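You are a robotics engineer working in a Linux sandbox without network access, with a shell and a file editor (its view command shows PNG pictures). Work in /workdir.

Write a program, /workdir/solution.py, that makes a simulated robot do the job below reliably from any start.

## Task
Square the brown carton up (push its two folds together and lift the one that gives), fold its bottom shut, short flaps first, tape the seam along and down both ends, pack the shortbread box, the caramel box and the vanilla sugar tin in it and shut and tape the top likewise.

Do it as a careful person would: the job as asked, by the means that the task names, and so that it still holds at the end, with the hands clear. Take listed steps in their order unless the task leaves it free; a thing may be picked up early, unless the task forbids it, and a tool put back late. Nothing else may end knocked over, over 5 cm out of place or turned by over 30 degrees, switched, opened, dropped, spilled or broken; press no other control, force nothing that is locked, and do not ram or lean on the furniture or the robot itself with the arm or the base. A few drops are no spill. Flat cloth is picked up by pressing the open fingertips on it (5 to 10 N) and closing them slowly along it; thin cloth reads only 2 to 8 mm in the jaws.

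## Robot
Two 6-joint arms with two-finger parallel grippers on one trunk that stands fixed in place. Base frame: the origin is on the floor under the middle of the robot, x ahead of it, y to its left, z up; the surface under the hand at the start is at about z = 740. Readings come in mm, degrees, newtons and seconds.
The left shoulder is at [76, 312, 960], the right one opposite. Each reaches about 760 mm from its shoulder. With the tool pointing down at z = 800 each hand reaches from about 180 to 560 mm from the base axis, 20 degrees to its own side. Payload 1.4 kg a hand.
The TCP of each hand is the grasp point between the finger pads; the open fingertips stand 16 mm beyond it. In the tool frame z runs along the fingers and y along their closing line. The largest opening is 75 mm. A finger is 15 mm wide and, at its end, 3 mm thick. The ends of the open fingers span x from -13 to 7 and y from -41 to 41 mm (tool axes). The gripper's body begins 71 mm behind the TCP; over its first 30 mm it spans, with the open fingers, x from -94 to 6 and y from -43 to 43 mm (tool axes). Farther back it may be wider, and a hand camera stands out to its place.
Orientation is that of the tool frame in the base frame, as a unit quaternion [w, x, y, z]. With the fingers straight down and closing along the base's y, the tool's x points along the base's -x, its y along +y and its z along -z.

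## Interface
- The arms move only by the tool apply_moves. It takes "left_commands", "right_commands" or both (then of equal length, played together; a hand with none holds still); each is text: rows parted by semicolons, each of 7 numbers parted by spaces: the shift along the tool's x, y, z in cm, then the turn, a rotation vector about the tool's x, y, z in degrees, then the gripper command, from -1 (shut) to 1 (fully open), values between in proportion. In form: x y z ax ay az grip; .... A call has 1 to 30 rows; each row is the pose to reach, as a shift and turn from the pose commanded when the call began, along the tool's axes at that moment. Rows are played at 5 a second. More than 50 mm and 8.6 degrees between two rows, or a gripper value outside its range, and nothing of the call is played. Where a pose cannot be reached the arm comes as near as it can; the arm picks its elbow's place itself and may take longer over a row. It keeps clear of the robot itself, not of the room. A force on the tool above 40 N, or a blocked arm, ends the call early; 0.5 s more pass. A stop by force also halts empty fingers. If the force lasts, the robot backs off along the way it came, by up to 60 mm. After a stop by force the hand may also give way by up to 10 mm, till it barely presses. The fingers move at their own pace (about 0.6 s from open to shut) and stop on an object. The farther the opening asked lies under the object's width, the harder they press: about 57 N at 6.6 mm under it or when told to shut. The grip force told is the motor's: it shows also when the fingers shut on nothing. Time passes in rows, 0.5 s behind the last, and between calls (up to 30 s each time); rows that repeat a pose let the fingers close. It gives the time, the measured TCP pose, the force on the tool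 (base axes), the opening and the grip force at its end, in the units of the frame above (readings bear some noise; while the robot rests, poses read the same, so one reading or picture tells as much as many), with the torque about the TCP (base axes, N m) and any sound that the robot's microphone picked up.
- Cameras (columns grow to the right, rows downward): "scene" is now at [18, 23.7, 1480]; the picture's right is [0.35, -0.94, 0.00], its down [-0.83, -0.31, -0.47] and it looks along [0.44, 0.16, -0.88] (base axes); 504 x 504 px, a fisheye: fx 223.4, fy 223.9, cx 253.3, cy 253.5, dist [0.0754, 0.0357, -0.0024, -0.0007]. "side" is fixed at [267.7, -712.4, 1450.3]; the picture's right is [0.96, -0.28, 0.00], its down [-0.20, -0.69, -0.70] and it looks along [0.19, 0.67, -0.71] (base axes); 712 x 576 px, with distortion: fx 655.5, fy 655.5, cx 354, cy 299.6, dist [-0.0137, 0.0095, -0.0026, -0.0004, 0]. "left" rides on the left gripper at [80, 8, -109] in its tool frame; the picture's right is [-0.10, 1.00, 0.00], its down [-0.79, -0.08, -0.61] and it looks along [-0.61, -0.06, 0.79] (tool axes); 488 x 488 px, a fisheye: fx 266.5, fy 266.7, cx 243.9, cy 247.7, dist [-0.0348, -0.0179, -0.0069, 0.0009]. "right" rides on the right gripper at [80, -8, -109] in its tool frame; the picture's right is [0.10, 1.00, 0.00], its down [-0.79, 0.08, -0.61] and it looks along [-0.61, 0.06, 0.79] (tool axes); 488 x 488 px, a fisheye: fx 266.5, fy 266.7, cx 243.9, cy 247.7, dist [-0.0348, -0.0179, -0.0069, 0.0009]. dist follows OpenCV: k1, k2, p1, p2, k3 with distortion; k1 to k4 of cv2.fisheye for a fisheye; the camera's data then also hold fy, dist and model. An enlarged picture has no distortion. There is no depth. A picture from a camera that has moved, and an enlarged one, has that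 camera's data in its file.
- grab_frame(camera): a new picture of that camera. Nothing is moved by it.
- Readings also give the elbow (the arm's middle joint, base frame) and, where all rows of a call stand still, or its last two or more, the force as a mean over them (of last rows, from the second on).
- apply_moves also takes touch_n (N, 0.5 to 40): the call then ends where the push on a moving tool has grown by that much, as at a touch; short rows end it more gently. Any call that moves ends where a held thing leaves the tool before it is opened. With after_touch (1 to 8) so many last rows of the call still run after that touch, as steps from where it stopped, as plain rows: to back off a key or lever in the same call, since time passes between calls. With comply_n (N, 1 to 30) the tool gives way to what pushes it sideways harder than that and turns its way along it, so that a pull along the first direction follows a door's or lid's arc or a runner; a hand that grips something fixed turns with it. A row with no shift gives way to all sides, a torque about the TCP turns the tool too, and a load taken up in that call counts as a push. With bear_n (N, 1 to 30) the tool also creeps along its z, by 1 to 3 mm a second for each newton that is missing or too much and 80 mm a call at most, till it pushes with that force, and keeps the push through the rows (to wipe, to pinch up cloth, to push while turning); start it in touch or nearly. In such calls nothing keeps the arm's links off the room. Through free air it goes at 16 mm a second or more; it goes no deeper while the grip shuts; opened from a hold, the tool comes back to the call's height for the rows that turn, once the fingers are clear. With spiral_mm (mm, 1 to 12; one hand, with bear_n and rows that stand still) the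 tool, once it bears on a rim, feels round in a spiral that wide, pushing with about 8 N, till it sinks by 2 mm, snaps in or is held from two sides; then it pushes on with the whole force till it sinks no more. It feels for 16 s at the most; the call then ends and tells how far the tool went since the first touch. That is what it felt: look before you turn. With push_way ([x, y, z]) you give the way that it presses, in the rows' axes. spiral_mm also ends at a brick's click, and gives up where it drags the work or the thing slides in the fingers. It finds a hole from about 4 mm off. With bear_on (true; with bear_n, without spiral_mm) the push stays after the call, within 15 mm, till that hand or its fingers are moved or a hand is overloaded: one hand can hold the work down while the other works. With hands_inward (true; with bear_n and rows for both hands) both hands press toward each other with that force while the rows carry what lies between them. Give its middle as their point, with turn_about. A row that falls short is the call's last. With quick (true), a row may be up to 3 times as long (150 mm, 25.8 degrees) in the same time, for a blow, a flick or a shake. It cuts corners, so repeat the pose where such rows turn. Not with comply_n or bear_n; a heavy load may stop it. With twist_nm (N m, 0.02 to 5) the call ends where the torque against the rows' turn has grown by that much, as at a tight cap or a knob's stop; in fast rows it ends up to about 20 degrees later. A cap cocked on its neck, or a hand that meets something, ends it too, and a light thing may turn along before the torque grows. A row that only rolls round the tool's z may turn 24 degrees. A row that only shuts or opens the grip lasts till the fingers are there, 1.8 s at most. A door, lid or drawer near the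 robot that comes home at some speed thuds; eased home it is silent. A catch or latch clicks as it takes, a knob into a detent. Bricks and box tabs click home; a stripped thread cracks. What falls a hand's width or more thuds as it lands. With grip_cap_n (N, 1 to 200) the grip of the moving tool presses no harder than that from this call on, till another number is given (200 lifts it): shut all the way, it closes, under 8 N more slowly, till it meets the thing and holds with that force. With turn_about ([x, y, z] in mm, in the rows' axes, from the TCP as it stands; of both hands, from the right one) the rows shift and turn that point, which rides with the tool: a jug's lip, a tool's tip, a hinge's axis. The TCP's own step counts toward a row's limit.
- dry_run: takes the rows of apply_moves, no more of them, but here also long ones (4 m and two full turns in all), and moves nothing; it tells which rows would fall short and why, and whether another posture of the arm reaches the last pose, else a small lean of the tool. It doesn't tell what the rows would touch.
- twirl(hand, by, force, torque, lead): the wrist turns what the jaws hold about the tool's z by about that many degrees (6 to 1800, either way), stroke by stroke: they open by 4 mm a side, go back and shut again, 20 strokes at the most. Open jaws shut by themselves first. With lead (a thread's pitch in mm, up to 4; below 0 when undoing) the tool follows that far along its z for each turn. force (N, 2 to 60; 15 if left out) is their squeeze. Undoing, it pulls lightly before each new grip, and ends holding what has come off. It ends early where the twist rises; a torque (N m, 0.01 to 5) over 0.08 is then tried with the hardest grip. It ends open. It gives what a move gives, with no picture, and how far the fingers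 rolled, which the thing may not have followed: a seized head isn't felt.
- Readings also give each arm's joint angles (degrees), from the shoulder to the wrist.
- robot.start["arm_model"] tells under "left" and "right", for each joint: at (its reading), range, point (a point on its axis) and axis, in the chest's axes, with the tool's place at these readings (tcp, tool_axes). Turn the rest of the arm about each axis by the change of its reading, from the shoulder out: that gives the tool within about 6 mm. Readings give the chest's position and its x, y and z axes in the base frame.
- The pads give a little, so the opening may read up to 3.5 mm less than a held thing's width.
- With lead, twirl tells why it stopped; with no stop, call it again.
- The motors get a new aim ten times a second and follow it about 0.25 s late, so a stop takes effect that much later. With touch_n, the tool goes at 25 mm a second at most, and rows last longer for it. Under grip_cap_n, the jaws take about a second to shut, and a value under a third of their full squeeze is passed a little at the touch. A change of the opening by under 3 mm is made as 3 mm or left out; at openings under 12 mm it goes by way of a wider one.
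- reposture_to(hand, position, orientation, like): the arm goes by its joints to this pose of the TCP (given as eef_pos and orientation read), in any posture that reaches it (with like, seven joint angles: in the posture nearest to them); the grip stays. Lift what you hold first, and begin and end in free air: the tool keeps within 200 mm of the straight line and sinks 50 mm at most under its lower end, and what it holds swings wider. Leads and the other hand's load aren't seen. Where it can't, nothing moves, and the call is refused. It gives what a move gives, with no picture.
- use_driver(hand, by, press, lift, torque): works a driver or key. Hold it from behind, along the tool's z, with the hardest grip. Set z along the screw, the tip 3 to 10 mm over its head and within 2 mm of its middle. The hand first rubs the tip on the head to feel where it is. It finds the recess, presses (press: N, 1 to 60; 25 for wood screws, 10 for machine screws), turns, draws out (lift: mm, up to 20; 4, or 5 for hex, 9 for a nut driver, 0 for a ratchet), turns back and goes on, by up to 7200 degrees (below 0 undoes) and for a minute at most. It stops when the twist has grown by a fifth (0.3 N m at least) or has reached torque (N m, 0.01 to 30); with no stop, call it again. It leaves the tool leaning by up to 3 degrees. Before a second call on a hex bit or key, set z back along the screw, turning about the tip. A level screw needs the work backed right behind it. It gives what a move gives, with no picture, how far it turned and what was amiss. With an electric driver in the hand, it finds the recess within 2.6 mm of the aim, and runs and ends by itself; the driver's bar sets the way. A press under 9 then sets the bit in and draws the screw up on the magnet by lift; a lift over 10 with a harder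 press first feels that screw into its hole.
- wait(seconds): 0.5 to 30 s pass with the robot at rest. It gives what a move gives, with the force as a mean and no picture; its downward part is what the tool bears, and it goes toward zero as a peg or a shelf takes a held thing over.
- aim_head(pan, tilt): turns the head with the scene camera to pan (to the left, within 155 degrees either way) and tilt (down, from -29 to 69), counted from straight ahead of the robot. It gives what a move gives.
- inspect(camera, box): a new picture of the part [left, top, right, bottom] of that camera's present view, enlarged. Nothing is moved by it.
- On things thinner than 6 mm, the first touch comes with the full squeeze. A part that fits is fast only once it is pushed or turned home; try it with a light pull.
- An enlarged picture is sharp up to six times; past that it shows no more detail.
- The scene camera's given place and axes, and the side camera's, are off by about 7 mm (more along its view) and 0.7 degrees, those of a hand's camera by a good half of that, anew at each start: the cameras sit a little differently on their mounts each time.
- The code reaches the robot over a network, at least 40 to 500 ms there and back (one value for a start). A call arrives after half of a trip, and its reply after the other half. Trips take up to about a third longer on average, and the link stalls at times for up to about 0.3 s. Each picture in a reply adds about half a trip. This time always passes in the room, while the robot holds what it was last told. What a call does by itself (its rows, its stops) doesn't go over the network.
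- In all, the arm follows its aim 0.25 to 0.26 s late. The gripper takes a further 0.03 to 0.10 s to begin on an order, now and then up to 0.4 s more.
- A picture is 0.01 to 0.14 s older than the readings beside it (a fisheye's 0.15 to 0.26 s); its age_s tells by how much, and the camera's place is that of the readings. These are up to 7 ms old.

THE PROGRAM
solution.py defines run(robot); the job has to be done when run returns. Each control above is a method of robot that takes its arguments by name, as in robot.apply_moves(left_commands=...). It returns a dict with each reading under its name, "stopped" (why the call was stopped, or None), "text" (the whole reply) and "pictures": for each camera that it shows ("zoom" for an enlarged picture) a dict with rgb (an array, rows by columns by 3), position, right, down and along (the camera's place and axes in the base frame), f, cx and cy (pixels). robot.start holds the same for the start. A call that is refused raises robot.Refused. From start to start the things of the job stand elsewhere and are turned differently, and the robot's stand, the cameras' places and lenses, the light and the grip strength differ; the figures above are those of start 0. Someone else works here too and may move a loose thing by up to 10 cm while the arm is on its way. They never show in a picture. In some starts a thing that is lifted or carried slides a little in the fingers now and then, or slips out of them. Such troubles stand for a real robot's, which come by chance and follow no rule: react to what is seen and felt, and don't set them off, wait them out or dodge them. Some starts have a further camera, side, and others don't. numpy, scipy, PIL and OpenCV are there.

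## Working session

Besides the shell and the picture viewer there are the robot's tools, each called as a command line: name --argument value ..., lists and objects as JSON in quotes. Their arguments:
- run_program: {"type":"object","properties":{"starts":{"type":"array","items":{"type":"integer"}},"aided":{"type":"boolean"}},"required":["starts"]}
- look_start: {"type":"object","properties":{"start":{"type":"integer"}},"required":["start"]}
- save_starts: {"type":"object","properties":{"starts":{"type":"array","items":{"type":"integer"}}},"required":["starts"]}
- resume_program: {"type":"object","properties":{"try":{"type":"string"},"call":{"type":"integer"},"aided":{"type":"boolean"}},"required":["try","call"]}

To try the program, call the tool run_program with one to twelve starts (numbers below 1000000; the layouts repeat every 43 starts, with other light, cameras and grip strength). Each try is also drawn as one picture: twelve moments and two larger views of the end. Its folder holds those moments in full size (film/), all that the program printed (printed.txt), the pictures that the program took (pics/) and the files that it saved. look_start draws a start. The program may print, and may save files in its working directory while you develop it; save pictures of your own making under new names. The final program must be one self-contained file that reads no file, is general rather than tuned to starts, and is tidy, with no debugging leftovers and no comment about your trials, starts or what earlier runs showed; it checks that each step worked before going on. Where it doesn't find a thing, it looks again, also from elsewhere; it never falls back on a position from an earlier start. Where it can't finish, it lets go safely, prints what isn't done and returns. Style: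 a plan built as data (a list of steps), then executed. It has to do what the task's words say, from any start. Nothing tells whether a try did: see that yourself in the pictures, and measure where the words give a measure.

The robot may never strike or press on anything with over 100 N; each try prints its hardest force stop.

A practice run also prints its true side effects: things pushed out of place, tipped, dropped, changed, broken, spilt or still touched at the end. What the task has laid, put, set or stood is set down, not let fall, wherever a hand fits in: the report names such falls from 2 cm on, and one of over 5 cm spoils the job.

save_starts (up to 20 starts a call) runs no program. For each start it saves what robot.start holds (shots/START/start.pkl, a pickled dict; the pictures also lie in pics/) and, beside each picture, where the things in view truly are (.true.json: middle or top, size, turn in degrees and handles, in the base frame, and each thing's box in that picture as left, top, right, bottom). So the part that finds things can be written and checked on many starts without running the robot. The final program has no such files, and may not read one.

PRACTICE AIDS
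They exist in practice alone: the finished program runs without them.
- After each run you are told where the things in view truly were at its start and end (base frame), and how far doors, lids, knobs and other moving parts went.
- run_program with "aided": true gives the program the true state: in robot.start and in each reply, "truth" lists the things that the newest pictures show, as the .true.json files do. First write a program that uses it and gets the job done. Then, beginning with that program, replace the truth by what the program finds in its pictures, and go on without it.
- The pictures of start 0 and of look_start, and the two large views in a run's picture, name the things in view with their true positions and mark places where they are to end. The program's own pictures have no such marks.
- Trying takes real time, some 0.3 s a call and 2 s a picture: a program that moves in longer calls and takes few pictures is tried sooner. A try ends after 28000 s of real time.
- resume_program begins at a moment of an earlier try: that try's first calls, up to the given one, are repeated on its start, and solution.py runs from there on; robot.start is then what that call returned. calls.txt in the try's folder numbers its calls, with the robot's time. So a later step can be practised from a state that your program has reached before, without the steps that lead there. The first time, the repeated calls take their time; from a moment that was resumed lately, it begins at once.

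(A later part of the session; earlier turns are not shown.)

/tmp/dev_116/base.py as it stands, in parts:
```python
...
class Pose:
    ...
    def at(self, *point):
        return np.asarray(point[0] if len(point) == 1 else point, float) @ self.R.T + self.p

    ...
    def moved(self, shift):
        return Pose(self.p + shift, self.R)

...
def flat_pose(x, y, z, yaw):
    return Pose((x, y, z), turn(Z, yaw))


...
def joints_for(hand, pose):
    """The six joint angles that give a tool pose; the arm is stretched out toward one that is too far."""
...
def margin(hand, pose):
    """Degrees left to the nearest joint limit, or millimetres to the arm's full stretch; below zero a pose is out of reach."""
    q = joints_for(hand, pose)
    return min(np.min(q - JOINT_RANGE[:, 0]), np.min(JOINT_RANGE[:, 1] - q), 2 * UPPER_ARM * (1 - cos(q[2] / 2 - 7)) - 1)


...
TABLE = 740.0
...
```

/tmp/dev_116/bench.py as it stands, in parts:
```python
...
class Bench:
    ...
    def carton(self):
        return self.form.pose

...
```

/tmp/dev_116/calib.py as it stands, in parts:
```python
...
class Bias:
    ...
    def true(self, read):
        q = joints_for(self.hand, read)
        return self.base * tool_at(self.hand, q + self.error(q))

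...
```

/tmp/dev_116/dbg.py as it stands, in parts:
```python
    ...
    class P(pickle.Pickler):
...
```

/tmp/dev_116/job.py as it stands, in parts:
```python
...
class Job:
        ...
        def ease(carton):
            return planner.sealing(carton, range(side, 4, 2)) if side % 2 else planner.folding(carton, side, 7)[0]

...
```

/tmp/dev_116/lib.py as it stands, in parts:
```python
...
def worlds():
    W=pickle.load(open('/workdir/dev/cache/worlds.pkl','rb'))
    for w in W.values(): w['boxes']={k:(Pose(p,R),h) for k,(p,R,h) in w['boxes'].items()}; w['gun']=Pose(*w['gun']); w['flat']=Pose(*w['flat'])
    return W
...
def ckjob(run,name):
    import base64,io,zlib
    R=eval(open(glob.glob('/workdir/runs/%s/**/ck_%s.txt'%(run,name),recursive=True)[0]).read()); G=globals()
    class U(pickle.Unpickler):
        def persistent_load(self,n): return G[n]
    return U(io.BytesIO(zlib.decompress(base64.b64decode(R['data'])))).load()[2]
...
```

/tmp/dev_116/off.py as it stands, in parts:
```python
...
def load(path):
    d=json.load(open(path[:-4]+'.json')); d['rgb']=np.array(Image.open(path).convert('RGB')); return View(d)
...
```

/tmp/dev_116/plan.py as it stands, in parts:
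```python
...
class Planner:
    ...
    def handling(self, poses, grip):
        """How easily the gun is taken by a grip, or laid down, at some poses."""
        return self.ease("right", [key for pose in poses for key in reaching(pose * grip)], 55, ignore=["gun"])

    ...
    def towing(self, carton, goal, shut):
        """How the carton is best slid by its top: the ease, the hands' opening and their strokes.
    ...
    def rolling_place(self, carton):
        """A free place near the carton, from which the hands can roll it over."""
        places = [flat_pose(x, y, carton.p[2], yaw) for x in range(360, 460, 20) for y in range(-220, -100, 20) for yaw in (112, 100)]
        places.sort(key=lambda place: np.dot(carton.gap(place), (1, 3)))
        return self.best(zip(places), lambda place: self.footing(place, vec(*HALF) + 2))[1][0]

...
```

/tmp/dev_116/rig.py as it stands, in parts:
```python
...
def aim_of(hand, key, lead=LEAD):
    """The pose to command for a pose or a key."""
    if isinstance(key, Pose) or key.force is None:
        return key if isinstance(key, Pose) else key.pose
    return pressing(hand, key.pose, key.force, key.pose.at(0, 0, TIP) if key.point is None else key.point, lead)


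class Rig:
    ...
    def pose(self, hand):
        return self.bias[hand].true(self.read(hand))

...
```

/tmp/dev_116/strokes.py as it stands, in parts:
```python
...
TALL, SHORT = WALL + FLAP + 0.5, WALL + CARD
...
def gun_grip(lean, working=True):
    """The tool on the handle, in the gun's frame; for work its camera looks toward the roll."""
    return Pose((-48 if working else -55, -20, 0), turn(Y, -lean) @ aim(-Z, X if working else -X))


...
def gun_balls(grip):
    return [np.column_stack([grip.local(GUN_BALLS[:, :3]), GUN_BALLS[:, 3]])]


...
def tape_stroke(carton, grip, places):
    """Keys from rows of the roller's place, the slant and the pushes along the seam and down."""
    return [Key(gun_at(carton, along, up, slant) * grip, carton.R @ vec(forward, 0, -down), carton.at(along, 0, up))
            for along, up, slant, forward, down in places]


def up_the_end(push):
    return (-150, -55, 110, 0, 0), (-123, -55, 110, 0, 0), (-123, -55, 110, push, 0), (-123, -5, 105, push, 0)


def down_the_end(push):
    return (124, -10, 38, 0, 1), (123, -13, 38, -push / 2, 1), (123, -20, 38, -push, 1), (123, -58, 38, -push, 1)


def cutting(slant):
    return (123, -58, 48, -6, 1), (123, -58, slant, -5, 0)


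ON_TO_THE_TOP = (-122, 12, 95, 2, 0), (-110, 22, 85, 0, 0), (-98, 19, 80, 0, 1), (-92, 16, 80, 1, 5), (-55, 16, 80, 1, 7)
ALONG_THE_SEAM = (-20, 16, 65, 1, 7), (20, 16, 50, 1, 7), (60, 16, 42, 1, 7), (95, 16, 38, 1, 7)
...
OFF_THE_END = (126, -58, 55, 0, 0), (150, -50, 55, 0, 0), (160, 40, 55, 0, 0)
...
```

View /workdir/runs/116_start12/film.png

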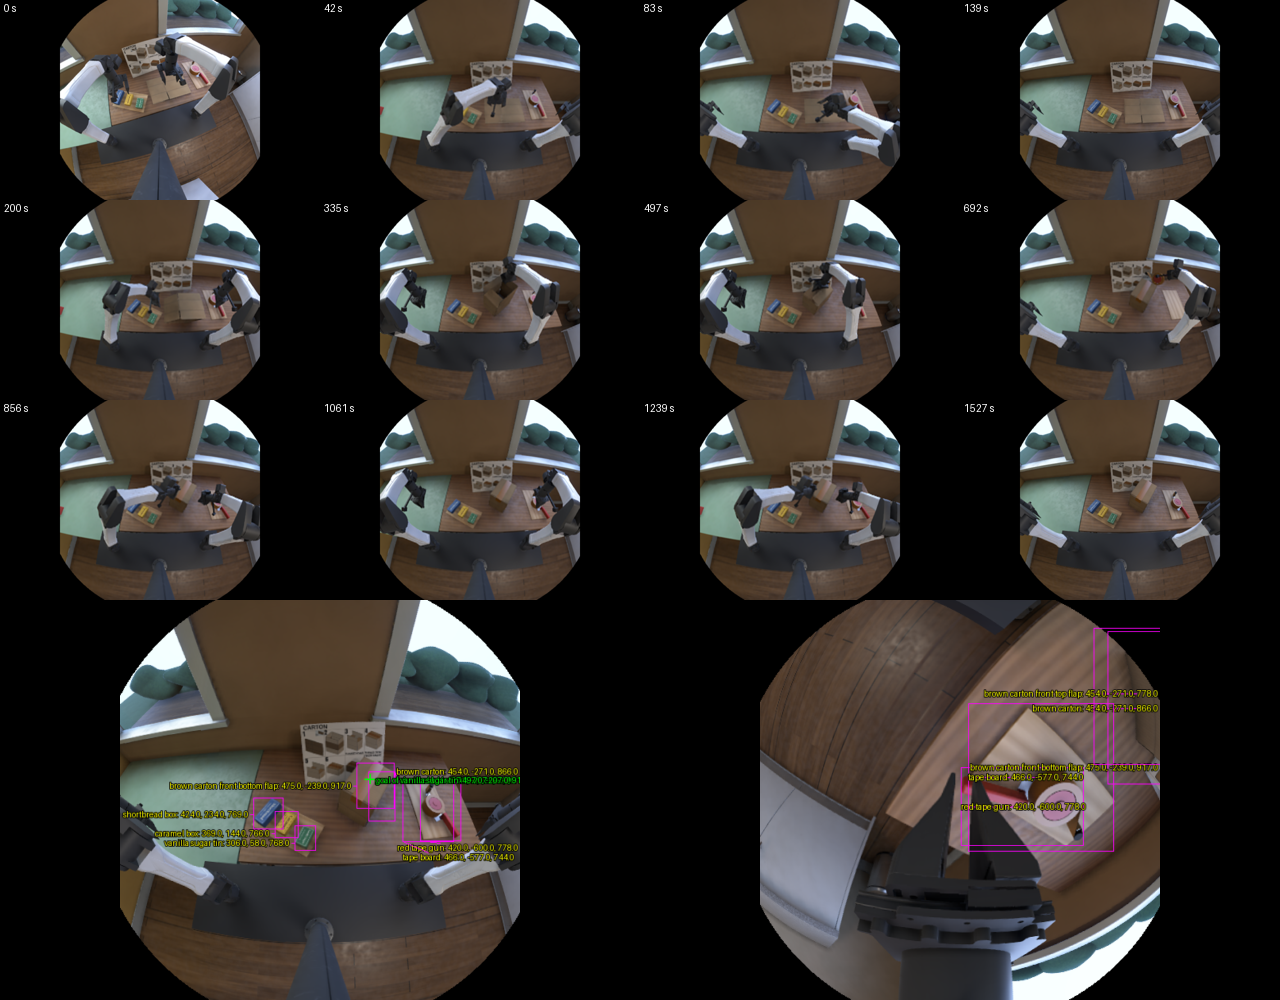

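```bash
cd /workdir/dev; cat lib.py; sed -n '/^def pressing/,/^def margin/p' base.py; grep -n "LEAD" base.py | head
```

```text
from off import *
import time
DEBUG={}
for f in ['rig.py']+open('/workdir/dev/parts.txt').read().split(): exec(compile(open('/workdir/dev/'+f).read(),f,'exec'))
def calibrated(s):
    D=data(s); x,p,R=pickle.load(open('/workdir/dev/cache/cal%d.pkl'%s,'rb')); fix=Pose(p,R); D['bias']={'left':Bias('left',x[:20]),'right':Bias('right',x[20:40])}
    def V(d): v=View(d); v.pose=fix*v.pose; return v
    D['scene']=V(D['scene']); D['survey']=[V(v) for v in D['survey']]; D['close']={k:V(v) for k,v in D['close'].items()}
    H=[]
    for h,d,p,R in D['hands']: v=View(d); v.pose=D['bias'][h].camera(Pose(p,R),v.pose); H.append((h,v))
    D['hands']=H; return D
def gunT(D):
    g=D['truth']['red tape gun']; c=vec(*g['centre']); h=vec(*g['handles'][0])-c
    return flat_pose(*c, math.degrees(math.atan2(-h[1],-h[0]))-10.4)
def cartonT(D):
    c=D['truth']['carton']; return flat_pose(c['centre'][0], c['centre'][1], 740, wrap(c['yaw'] + 90, 180))
def draw(v,shape,P,im=None,c=(0,255,0)):
    im=im or Image.fromarray(v.rgb); d=ImageDraw.Draw(im)
    for u in v.project(P.at(shape.seen_from(P.local(v.pose.p))[:,:3])): d.point(tuple(u+.5),fill=c)
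    return im
def worlds():
    W=pickle.load(open('/workdir/dev/cache/worlds.pkl','rb'))
    for w in W.values(): w['boxes']={k:(Pose(p,R),h) for k,(p,R,h) in w['boxes'].items()}; w['gun']=Pose(*w['gun']); w['flat']=Pose(*w['flat'])
    return W
def planner(w):
    class B: pass
    b=B(); b.boxes=dict(w['boxes']); b.boxes['gun']=(w['gun'],vec(155,62,29)); b.edge=w['edge']; return Planner(b)
def ckjob(run,name):
    import base64,io,zlib
    R=eval(open(glob.glob('/workdir/runs/%s/**/ck_%s.txt'%(run,name),recursive=True)[0]).read()); G=globals()
    class U(pickle.Unpickler):
        def persistent_load(self,n): return G[n]
    return U(io.BytesIO(zlib.decompress(base64.b64decode(R['data'])))).load()[2]
def nominal(hand):
    d=pickle.load(open('/workdir/shots/0/start.pkl','rb')); w,x,y,z=d[hand+'_orientation']
    return Pose(d[hand+'_eef_pos'],Rotation.from_quat([x,y,z,w]).as_matrix()).inv()*View(d['pictures'][hand]).pose
def truepic(job,n,k):
    f=glob.glob(rundir(n)+'/pics/%03d_*.png'%k)[0]; v=load(f); cam=f.split('_')[-1][:-4]
    if cam in HANDS:
        read=v.pose*nominal(cam).inv(); v.pose=job.rig.bias[cam].camera(read,v.pose); v.tool=job.rig.bias[cam].true(read)
    else: v.pose=job.rig.head_fix*v.pose
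    return v
def pressing(hand, pose, force, point, lead=LEAD):
    """The command under which the soft arm rests at a pose while a point of it exerts a force.

    The command leads the tool by a limited way only, or the arm would count as blocked.
    """
    q = joints_for(hand, pose)
    give = np.degrees(torques(hand, q, force, point) / STIFFNESS)
    return tool_at(hand, q + give * lead / max(lead, pose.gap(tool_at(hand, q + give))[0]))


def margin(hand, pose):
118:LEAD, SIDEWAYS_LEAD = 100.0, 135.0
179:def pressing(hand, pose, force, point, lead=LEAD):
```

save_starts --starts '[20,21,22,23,24,25,26,27,28,29,30]'

```text
shots/20: start.pkl, pics/000_scene.true.json, pics/000_right.true.json, pics/000_left.true.json, pics/000_side.true.json
shots/21: start.pkl, pics/000_scene.true.json, pics/000_right.true.json, pics/000_left.true.json, pics/000_side.true.json
shots/22: start.pkl, pics/000_scene.true.json, pics/000_right.true.json, pics/000_left.true.json, pics/000_side.true.json
shots/23: start.pkl, pics/000_scene.true.json, pics/000_right.true.json, pics/000_left.true.json, pics/000_side.true.json
shots/24: start.pkl, pics/000_scene.true.json, pics/000_right.true.json, pics/000_left.true.json, pics/000_side.true.json
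shots/25: start.pkl, pics/000_scene.true.json, pics/000_right.true.json, pics/000_left.true.json, pics/000_side.true.json
shots/26: start.pkl, pics/000_scene.true.json, pics/000_right.true.json, pics/000_left.true.json, pics/000_side.true.json
shots/27: start.pkl, pics/000_scene.true.json, pics/000_right.true.json, pics/000_left.true.json, pics/000_side.true.json
shots/28: start.pkl, pics/000_scene.true.json, pics/000_right.true.json, pics/000_left.true.json, pics/000_side.true.json
shots/29: start.pkl, pics/000_scene.true.json, pics/000_right.true.json, pics/000_left.true.json, pics/000_side.true.json
shots/30: start.pkl, pics/000_scene.true.json, pics/000_right.true.json, pics/000_left.true.json, pics/000_side.true.json
```

```bash
cd /workdir/dev; cat > t.py <<'EOF'
from lib import *
import lib
lib.fm=lambda v,n=0:'('+' '.join('%.*f'%(n,x) for x in v)+')'
fm=lib.fm
job=ckjob('116_start12','12'); P=job.planner; b=job.bench
print({k:(fm([*p.p,p.yaw]),fm(h)) for k,(p,h) in b.boxes.items()},b.edge)
c=flat_pose(501,-210,TABLE+TALL,147); goal=P.rolling_place(c); print(fm([*goal.p,goal.yaw]))
e,o,st=P.towing(c,goal,True)
for h,keys in st.items():
    for k in keys:
        a=aim_of(h,k); print(h,fm(k.pose.at(0,0,16)),'z',fm(k.pose.R[:,2],2),'x',fm(k.pose.R[:,0],2),fm(a.at(0,0,16)),fm(joints_for(h,k.pose)))
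EOF
python3 t.py; python3 - <<'EOF'
import json,glob
for s in range(31):
    T={}
    for f in glob.glob('/workdir/shots/%d/pics/*.true.json'%s):
        d=json.load(open(f)); d=d if isinstance(d,list) else d.get('things',d)
        for t in d: T[t['name']]=t
    g=lambda n:('%4.0f %4.0f %4.0f'%(*T[n]['centre'][:2],T[n]['yaw'])) if n in T else ' '*13+'-'
    print(s,'|'.join(g(n) for n in('brown carton','red tape gun','tape board','carton leaflet','shortbread box','caramel box','vanilla sugar tin')))
EOF
```

```text
{'leaflet': ('(725 -126 859 7)', '(22 212 152)'), 'shortbread box': ('(422 232 769 -33)', '(65 28 20)'), 'caramel box': ('(367 143 766 -28)', '(50 25 18)'), 'vanilla sugar tin': ('(307 57 768 -25)', '(42 28 19)'), 'goods board': ('(367 143 744 -29)', '(82 150 4)'), 'gun board': ('(461 -571 744 1)', '(175 95 4)'), 'carton': ('(505 -214 829 147)', '(114 78 89)'), 'gun': ('(416 -597 778 17)', '(155 62 29)')} 202.0
(440 -220 916 112)
left (449 -129 996) z (0.80 -0.18 -0.57) x (-0.56 0.13 -0.82) (449 -129 996) (56 36 64 34 124 28)
left (449 -129 952) z (0.80 -0.18 -0.57) x (-0.56 0.13 -0.82) (449 -129 952) (56 37 73 24 124 28)
left (449 -129 922) z (0.80 -0.18 -0.57) x (-0.56 0.13 -0.82) (430 -110 875) (56 38 78 18 124 28)
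left (444 -123 922) z (0.55 -0.61 -0.57) x (-0.38 0.43 -0.82) (416 -93 862) (48 29 94 1 90 -0)
right (553 -291 996) z (0.32 0.75 -0.57) x (-0.22 -0.53 -0.82) (553 -291 996) (-13 41 52 74 36 -74)
right (553 -291 952) z (0.32 0.75 -0.57) x (-0.22 -0.53 -0.82) (553 -291 951) (-13 39 64 63 36 -74)
right (553 -291 922) z (0.32 0.75 -0.57) x (-0.22 -0.53 -0.82) (540 -299 891) (-13 40 70 56 36 -74)
right (436 -317 922) z (0.69 0.43 -0.57) x (-0.49 -0.30 -0.82) (404 -315 887) (-17 -3 132 8 52 -33)
0  430  -99  -92|             -|             -|             -| 607  149   58| 517  203   62| 431  266   66
1  507   -4  -99| 448 -440    8| 459 -441  -87|             -| 562  291   90| 457  287   95| 351  294   99
2  352 -149  -92| 343 -512    4|             -|             -| 535   68   85| 430   73   90| 325   89   94
3              -|             -|             -|             -| 398  222 -112| 496  185 -108| 592  138 -104
4  493 -157  -79|             -|             -|             -| 607   74   62| 513  122   66| 423  178   70
5  456   -8  -85|             -|             -|             -| 461  413 -175| 474  309 -170| 476  203 -166
6  470 -106  -82|             -|             -|             -| 395   94   -3| 398  199    1| 410  305    6
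7  426   -4  -96|             -|             -|             -| 418  378 -136| 493  304 -132| 561  222 -128
8  486 -108  -82|             -|             -|             -| 455  255 -134| 533  184 -130| 604  106 -126
9  302 -102  -77|             -|             -|             -| 515  267  124| 429  205  128| 337  152  133
10              -|             -|             -|             -| 442  143  -17| 470  244  -12| 507  344   -8
11  506 -106  -99|             -|             -|             -| 538  295  156| 497  199  160| 446  105  164
12  398 -155  -90|             -|             -|             -| 424  234  147| 369  144  152| 306   58  156
13  491 -152  -84|             -|             -|             -| 628  208  116| 535  159  121| 437  118  125
14  395   -8 -102| 395 -393    1| 407 -396  -94|             -| 574  362  119| 483  309  123| 387  264  127
15  353 -156  -92|             -|             -|             -| 426  155  106| 326  124  110| 222  102  114
16  498 -105  -90|             -|             -|             -| 710  255  126| 627  190  131| 538  133  135
17  450  -98 -105|             -|             -|             -| 681  125   75| 578  148   80| 478  182   84
18  425 -105  -99|             -|             -|             -| 564  123   41| 492  200   46| 428  284   50
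19              -|             -|             -|             -| 483  331 -136| 557  257 -132| 626  176 -128
20  402 -159  -98|             -|             -|             -| 469  237  168| 450  133  172| 422   31  177
21  304   -2  -86|             -|             -|             -| 382  400 -147| 441  313 -143| 493  220 -139
22  480 -207  -86|             -|             -|             -| 477   11   13| 451  112   17| 434  217   22
23  446 -110  -91| 483 -538    5|             -| 720 -111  -87| 477  118   36| 413  202   40| 358  292   44
24  431  -52 -101|             -|             -| 713 -159  -92| 552  307  125| 467  245  129| 375  191  133
25  521 -157  -96| 497 -555    9| 508 -556  -86|             -| 625  171  117| 532  122  121| 434   81  125
26  521 -199  -83|             -|             -|             -| 502   71  -93| 607   69  -88| 713   57  -84
27  392 -107  -74| 405 -504   -7| 415 -509 -102| 730 -252  -88| 612  286  129| 532  217  133| 446  156  138
28  374 -103  -90|             -|             -|             -| 460  137   30| 406  227   34| 360  322   38
29  432  -51 -111|             -|             -| 707 -146  -99| 332  315 -122| 423  262 -118| 508  200 -114
30  513 -102  -82|             -|             -|             -| 556  113   12| 532  215   16| 516  320   21
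```

```bash
cd /workdir/dev; cat ../runs/11[0-6]_*/printed.txt | grep "plan taping" | grep -v None | sed "s/.*', (//" | sort | uniq -c | sort -rn; cat ../runs/11[0-6]_*/printed.txt | grep "plan folding" | sed "s/.*', (//" | sort | uniq -c | sort -rn;  cat ../runs/11[0-6]_*/printed.txt | grep "plan crimping" | sed "s/.*', (//" | sort | uniq -c | sort -rn; awk '/^== 12 /,/^== 15 /' ../runs/116_start95/printed.txt | grep -A22 "^clamp" | tail -22 | cut -c1-130; awk '/^== 15 .*\[0/,/^== 16 /' ../runs/116_start95/printed.txt | cut -c1-120; sed -n '/^def margin/,/^def hand_balls/p' base.py; sed -n '/^def true_grip/,$p' things.py
```

```text
     45 15, (50, 0), (180, 60, -55)))
     32 15, (50, 0), (0, 60, -70)))
     26 5, (50, 0), (0, 60, -55)))
     25 5, (50, 0), (0, 60, -70)))
     24 15, (50, 0), (0, 60, -55)))
     15 15, (50, 0), (180, 72, -55)))
     14 5, (50, 0), (180, 60, -55)))
      8 35, (50, 0), (0, 60, -55)))
      6 5, (50, 0), (180, 60, -40)))
      4 15, (50, 0), (180, 72, -40)))
      3 25, (50, 0), (180, 60, -40)))
      2 5, (60, -20), (180, 60, -40)))
      2 5, (60, -20), (0, 60, -55)))
      2 5, (50, 0), (180, 72, -40)))
      2 25, (50, 0), (180, 72, -55)))
      2 25, (50, 0), (180, 72, -40)))
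      2 15, (50, 0), (0, 72, -70)))
      1 5, (50, 0), (180, 72, -55)))
      1 25, (50, 0), (0, 60, -55)))
      1 15, (60, 0), (0, 60, -55)))
      1 15, (60, -20), (0, 60, -55)))
      1 15, (50, 0), (180, 60, -40)))
     62 'right', 60, 15, 22))
     53 'right', 0, -15, 22))
     38 'right', -15, 15, 22))
     33 'right', 0, 45, 22))
     24 'right', 0, 30, 22))
     22 'right', 15, 30, 22))
     13 'right', 15, 45, 22))
     12 'right', 45, 0, 22))
     10 'right', 60, 15, 17))
     10 'right', 0, 15, 22))
      9 'right', 60, 0, 22))
      7 'right', 15, -15, 22))
      5 'right', 45, 15, 17))
      3 'right', -30, 15, 22))
      3 'right', -30, 0, 22))
      2 'right', 30, -15, 22))
      2 'right', 165, -30, 17))
      2 'right', 15, 0, 22))
      2 'right', 105, 30, 22))
      2 'right', -165, 0, 22))
      2 'right', -15, 0, 22))
      1 'right', 75, 15, 22))
      1 'right', 45, 15, 22))
      1 'right', 30, 45, 22))
      1 'right', 165, 45, 17))
      1 'right', 165, -15, 22))
      1 'right', -30, -15, 22))
      1 'right', -15, -15, 22))
     26 'right', 1, 20, 15))
     22 'right', -1, 20, 15))
     20 'right', -1, 10, 15))
     16 'right', 1, 10, 15))
      4 'right', 1, 10, 30))
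      2 'right', -1, 30, 15))
      2 'right', -1, 20, 30))
clamp   L(422 -57 842) F(-1 7 1) R(417 -286 848) F(-2 -6 1) <> c(466 -175 888) y-95 t137 bb=90 fb=90 lb=92 rb=92 lw=87 
  see carton (445 -168 98) sc 0.29 sk90  err (-2.1 0.5 2.4)
== 13 stand it on its bottom [0] call 290 t 796 cpu 76
   flaps (0, 0, 4, 2) 90
== 14 pack the shortbread box [0] call 290 t 796 cpu 76
  goods short [np.float64(0.69)] (515 266 769 -56) (515 266 769 124)
  plan relaying ('8', ([280.0 0.0 760.0 | x 0.77 0.64 0.00], 1))
  plan relaying ('8', ([295.0 -15.0 760.0 | x 0.77 0.64 0.00], 1))
   picking 15 (-1, 0, 0, 0)
   refind 0.76 top 0.89 (518 267 -57) (515 266 769 124)
picked  L(508 278 797) F(2 -1 -2) o54.1
down    L(307 -6 759) F(0 -1 3) o54.1
   refind 0.73 top 0.92 (301 -15 40) (298 -15 760 41)
picked  R(287 -28 789) F(1 1 -3) o53.9
  see carton (448 -170 95) sc 0.35 sk90  err (0.6 -1.4 -0.5)
   ! 318 the right forearm leant on something, up to 5 N
down    R(426 -177 770) F(-1 -1 1) o53.9
   ! 319 the right forearm leant on something, up to 4 N
   ! 320 the right forearm leant on something, up to 4 N
   inside 0.28
  see carton (437 -169 96) sc 0.30 sk90  err (-0.8 1.9 0.1)
== 15 pack the caramel box [0] call 324 t 878 cpu 79
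== 15 pack the caramel box [0] call 324 t 878 cpu 79
  goods caram [np.float64(0.64)] (429 205 766 -52) (429 205 766 128)
  plan relaying ('10', ([325.0 0.0 757.5 | x 0.50 0.87 0.00], -1))
  plan relaying ('10', ([325.0 0.0 757.5 | x 0.50 0.87 0.00], -1))
   picking 15 (-1, 0, 0, 0)
   refind 0.63 top 0.98 (433 207 -52) (429 205 766 128)
picked  L(428 208 792) F(0 -0 -1) o49.7
down    L(322 -2 753) F(-0 0 2) o49.7
   refind 0.08 top 0.00 (304 13 58) (227 14 757 -116)
TROUBLE the caramel box is not where it was @ ['pack', 'pick', 'hover', '<lambda>', 'refind_goods']
 <> c(514 -160 792) y-84 t90 bb=90 fb=90 lb=90 rb=90 lw=87 
  see carton (436 -171 98) sc 0.35 sk90  err (-1.7 0.3 2.6)
== 15 pack the caramel box [1] call 349 t 932 cpu 81
  goods caram [np.float64(0.55)] (227 16 758 64) (227 14 757 -116)
  plan relaying ('12', ([325.0 0.0 757.5 | x 0.50 0.87 0.00], -1))
  plan relaying ('8', ([325.0 0.0 757.5 | x 0.77 0.64 0.00], -1))
   picking 15 (-1, 15, 7, -10)
   refind 0.85 top 0.97 (227 16 63) (227 14 757 -116)
picked  L(224 14 788) F(1 -1 -1) o51.5
down    L(323 -5 759) F(0 1 5) o51.3
   refind 0.67 top 0.95 (331 -5 40) (328 -5 757 -139)
picked  R(327 -8 783) F(-0 0 -2) o49.7
  see carton (438 -170 95) sc 0.29 sk90  err (-0.4 1.1 -0.3)
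down    R(476 -174 788) F(-4 -4 16) o49.7
   inside 0.16
  see carton (442 -171 98) sc 0.28 sk90  err (-1.0 1.8 -0.3)
== 16 pack the vanilla sugar tin [0] call 382 t 1010 cpu 83
def margin(hand, pose):
    """Degrees left to the nearest joint limit, or millimetres to the arm's full stretch; below zero a pose is out of reach."""
    q = joints_for(hand, pose)
    return min(np.min(q - JOINT_RANGE[:, 0]), np.min(JOINT_RANGE[:, 1] - q), 2 * UPPER_ARM * (1 - cos(q[2] / 2 - 7)) - 1)


# ---------------------------------------------------------------- room taken by the arms

TABLE = 740.0
STAND = Pose((0, 0, 790)), vec(172, 407, 107)


def hand_balls(opening):
def true_grip(edges, tool, grip):
    """The grip that the hand has on the gun, which may have slid along its handle and turned between the pads."""
    def gun(slide, dip, swing):
        return tool * grip.inv() * Pose(slide * X).turned(Y, dip, grip.p).turned(Z, swing, grip.p)

    best = np.zeros(3)
    for step, reach in ((3.0, 6), (1.0, 3), (0.4, 2)):
        rows = best + step * vec(1, 0.8, 0.6) * list(product(range(-reach, reach + 1), repeat=3))
        poses = [gun(*row) for row in rows]
        scores = edges.at(np.array([pose.at(GUN_ROLL[:, :3]) for pose in poses]),
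                          np.array([GUN_ROLL[:, 3:] @ pose.R.T for pose in poses]), 0.6 * step)
        best = rows[scores.argmax()]
    return scores.max(), gun(*best).inv() * tool
```

```bash
cd /workdir/dev; cat > t.py <<'EOF'
from lib import *
import lib
lib.fm=lambda v,n=0:'('+' '.join('%.*f'%(n,x) for x in v)+')'
fm=lib.fm
job=ckjob('116_start11','11'); P=job.planner; b=job.bench
print({k:(fm([*p.p,p.yaw])) for k,(p,h) in b.boxes.items()},b.edge)
for gun in (flat_pose(623,-558,778,3),flat_pose(640,-556,778,4),flat_pose(568.3,-590.2,778,23.5)):
    for w in (False,True):
        print(fm(gun.p),w,[ (l,'%.0f'%P.handling([gun],gun_grip(l,w)), '%.0f'%margin('right',gun*gun_grip(l,w)),'%.0f'%margin('right',(gun*gun_grip(l,w)).moved(45*Z))) for l in (-15,0,15,30,45)])
job=ckjob('116_start95','23'); P=job.planner; b=job.bench
print({k:(fm([*p.p,p.yaw])) for k,(p,h) in b.boxes.items()},b.edge)
for c in (b.carton,flat_pose(375,-230,844,122)):
  for lean in (5,15,25,35):
    grip=gun_grip(lean); pl=up_the_end(5)[::2] + ON_TO_THE_TOP[::2]+ALONG_THE_SEAM+down_the_end(7) + cutting(57)[1:]+OFF_THE_END
    print(lean,[ '%.0f'%P.ease('right',tape_stroke(c,grip,[p]),22,gun_balls(grip),ignore=('carton','gun')) for p in pl], ['%.0f'%margin('right',tape_stroke(c,grip,[p])[0].pose) for p in pl])
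import glob
for r in sorted(glob.glob('/workdir/runs/11[1456]_*')):
    try: j=ckjob(r.split('/')[-1],'2')
    except Exception as e: continue
    B=j.bench; print(r[-12:],'flat',fm([*B.carton.p[:2],B.carton.yaw]),'gun',fm([*(B.gun.p-B.carton.p)[:2],B.gun.yaw]),'leaf',fm([*(B.boxes['leaflet'][0].p-B.carton.p)[:2],B.boxes['leaflet'][0].yaw]),'edge %.0f'%B.edge)
for n,w in worlds().items(): print(n,'flat',fm([*w['flat'].p[:2],w['flat'].yaw]),'gun',fm([*(w['gun'].p-w['flat'].p)[:2],w['gun'].yaw]),'leaf',fm([*(w['boxes']['leaflet'][0].p-w['flat'].p)[:2],w['boxes']['leaflet'][0].yaw]),'edge %.0f'%w['edge'])
EOF
python3 t.py
```

```text
{'leaflet': '(768 -67 864 2)', 'shortbread box': '(536 294 769 -24)', 'caramel box': '(495 197 766 -20)', 'vanilla sugar tin': '(443 104 768 -15)', 'gun': '(623 -558 778 4)', 'goods board': '(495 197 744 -20)', 'gun board': '(635 -562 744 -1)', 'carton': '(433 -148 851 136)'} 302.0
(623 -558 778) False [(-15, '-50', '-5', '-9'), (0, '-50', '-1', '-1'), (15, '-50', '-1', '-1'), (30, '15', '21', '14'), (45, '15', '61', '63')]
(623 -558 778) True [(-15, '-50', '-31', '-31'), (0, '-50', '-28', '-28'), (15, '-50', '-26', '-26'), (30, '-50', '-27', '-27'), (45, '-50', '-30', '-30')]
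(640 -556 778) False [(-15, '-50', '-5', '-9'), (0, '-50', '-1', '-1'), (15, '-50', '-1', '-1'), (30, '6', '6', '-1'), (45, '15', '57', '52')]
(640 -556 778) True [(-15, '-50', '-31', '-31'), (0, '-50', '-28', '-28'), (15, '-50', '-26', '-26'), (30, '-50', '-27', '-27'), (45, '-50', '-30', '-30')]
(568 -590 778) False [(-15, '-50', '-1', '-6'), (0, '-50', '-1', '-1'), (15, '-50', '-1', '-1'), (30, '2', '2', '-1'), (45, '15', '30', '24')]
(568 -590 778) True [(-15, '-50', '-5', '-7'), (0, '-50', '-1', '-1'), (15, '3', '3', '1'), (30, '5', '5', '5'), (45, '4', '4', '4')]
{'leaflet': '(605 -192 864 5)', 'shortbread box': '(0 0 0 0)', 'caramel box': '(0 0 0 0)', 'vanilla sugar tin': '(0 0 0 0)', 'goods board': '(430 206 744 -52)', 'gun board': '(423 -551 744 -13)', 'carton': '(379 -223 817 125)', 'gun': '(412 -565 778 24)'} 192.0
5 ['15', '15', '15', '15', '15', '15', '10', '9', '13', '9', '8', '3', '-22', '-6', '-9', '-5', '15'] ['17', '18', '24', '34', '28', '17', '10', '9', '13', '14', '14', '13', '5', '5', '5', '10', '25']
15 ['15', '15', '15', '15', '15', '15', '15', '15', '13', '-5', '-5', '-5', '-13', '4', '2', '8', '13'] ['19', '20', '28', '40', '37', '26', '19', '19', '23', '24', '24', '23', '20', '14', '15', '20', '34']
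25 ['15', '15', '15', '15', '15', '15', '15', '15', '7', '-5', '-5', '-5', '-5', '15', '15', '15', '10'] ['25', '26', '34', '48', '47', '35', '28', '30', '24', '21', '21', '21', '21', '25', '26', '31', '32']
35 ['15', '15', '15', '15', '15', '15', '15', '15', '10', '-2', '-2', '-2', '-2', '15', '15', '15', '15'] ['32', '33', '42', '57', '57', '44', '38', '30', '23', '21', '21', '21', '21', '37', '37', '34', '33']
5 ['15', '15', '15', '15', '15', '15', '10', '11', '15', '8', '8', '3', '-22', '-6', '-9', '-5', '15'] ['18', '19', '25', '32', '26', '16', '10', '11', '15', '17', '16', '16', '7', '6', '7', '12', '27']
15 ['15', '15', '15', '15', '15', '15', '15', '15', '13', '-3', '-2', '-2', '-13', '4', '2', '8', '13'] ['20', '21', '29', '42', '36', '25', '19', '20', '25', '24', '24', '24', '22', '16', '17', '22', '31']
25 ['15', '15', '15', '15', '15', '15', '15', '15', '12', '-1', '-1', '-1', '-3', '15', '15', '15', '15'] ['25', '26', '35', '50', '46', '34', '29', '31', '23', '20', '20', '20', '20', '27', '29', '32', '30']
35 ['15', '15', '15', '15', '15', '15', '15', '15', '15', '3', '3', '3', '3', '15', '15', '15', '15'] ['33', '33', '43', '57', '56', '44', '40', '28', '22', '20', '20', '20', '20', '38', '35', '33', '32']
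/111_start13 flat (493 -153 6) gun (8 -360 9) leaf (350 -133 -2) edge 300
/111_start14 flat (393 -9 -11) gun (-0 -380 1) leaf (332 -63 2) edge 204
s/111_start2 flat (349 -149 -2) gun (-11 -353 4) leaf (358 -67 -4) edge 192
s/111_start9 flat (303 -102 13) gun (107 -445 -8) leaf (303 -91 5) edge 192
s/114_start2 flat (349 -149 -2) gun (-11 -353 4) leaf (359 -68 -4) edge 192
s/114_start3 flat (453 -114 -6) gun (12 -455 7) leaf (290 -89 1) edge 204
s/114_start8 flat (489 -111 8) gun (107 -452 -6) leaf (362 -67 10) edge 302
s/114_start9 flat (303 -103 13) gun (107 -445 -7) leaf (303 -90 5) edge 192
/115_start10 flat (487 -58 -3) gun (6 -459 12) leaf (259 -57 -5) edge 252
/115_start17 flat (452 -101 -15) gun (99 -453 16) leaf (384 -85 -0) edge 304
/115_start45 flat (348 -149 -2) gun (-9 -356 4) leaf (355 -65 -3) edge 194
/115_start52 flat (298 -102 14) gun (110 -442 -7) leaf (303 -90 6) edge 190
/116_start11 flat (507 -110 -8) gun (116 -448 4) leaf (260 43 2) edge 302
/116_start12 flat (393 -155 1) gun (56 -413 7) leaf (332 28 7) edge 202
/116_start18 flat (426 -108 -9) gun (108 -462 2) leaf (364 -111 11) edge 252
/116_start95 flat (300 -101 14) gun (110 -446 -7) leaf (305 -91 5) edge 192
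0 flat (430 -99 -2) gun (56 -468 -7) leaf (316 -87 9) edge 252
1 flat (507 -4 -9) gun (-59 -436 8) leaf (267 -36 14) edge 254
2 flat (352 -149 -2) gun (-9 -363 4) leaf (350 -65 -3) edge 190
4 flat (493 -157 11) gun (25 -463 17) leaf (327 -6 4) edge 302
5 flat (456 -8 5) gun (50 -467 7) leaf (349 -44 19) edge 302
6 flat (470 -106 8) gun (47 -449 4) leaf (312 8 -6) edge 296
7 flat (426 -4 -6) gun (112 -465 -1) leaf (376 -11 -7) edge 254
9 flat (302 -102 13) gun (112 -451 -7) leaf (303 -91 5) edge 192
13 flat (491 -152 6) gun (11 -365 9) leaf (354 -134 -3) edge 300
14 flat (395 -8 -12) gun (0 -385 1) leaf (334 -65 2) edge 202
16 flat (498 -105 0) gun (14 -428 5) leaf (323 -95 -1) edge 300
```

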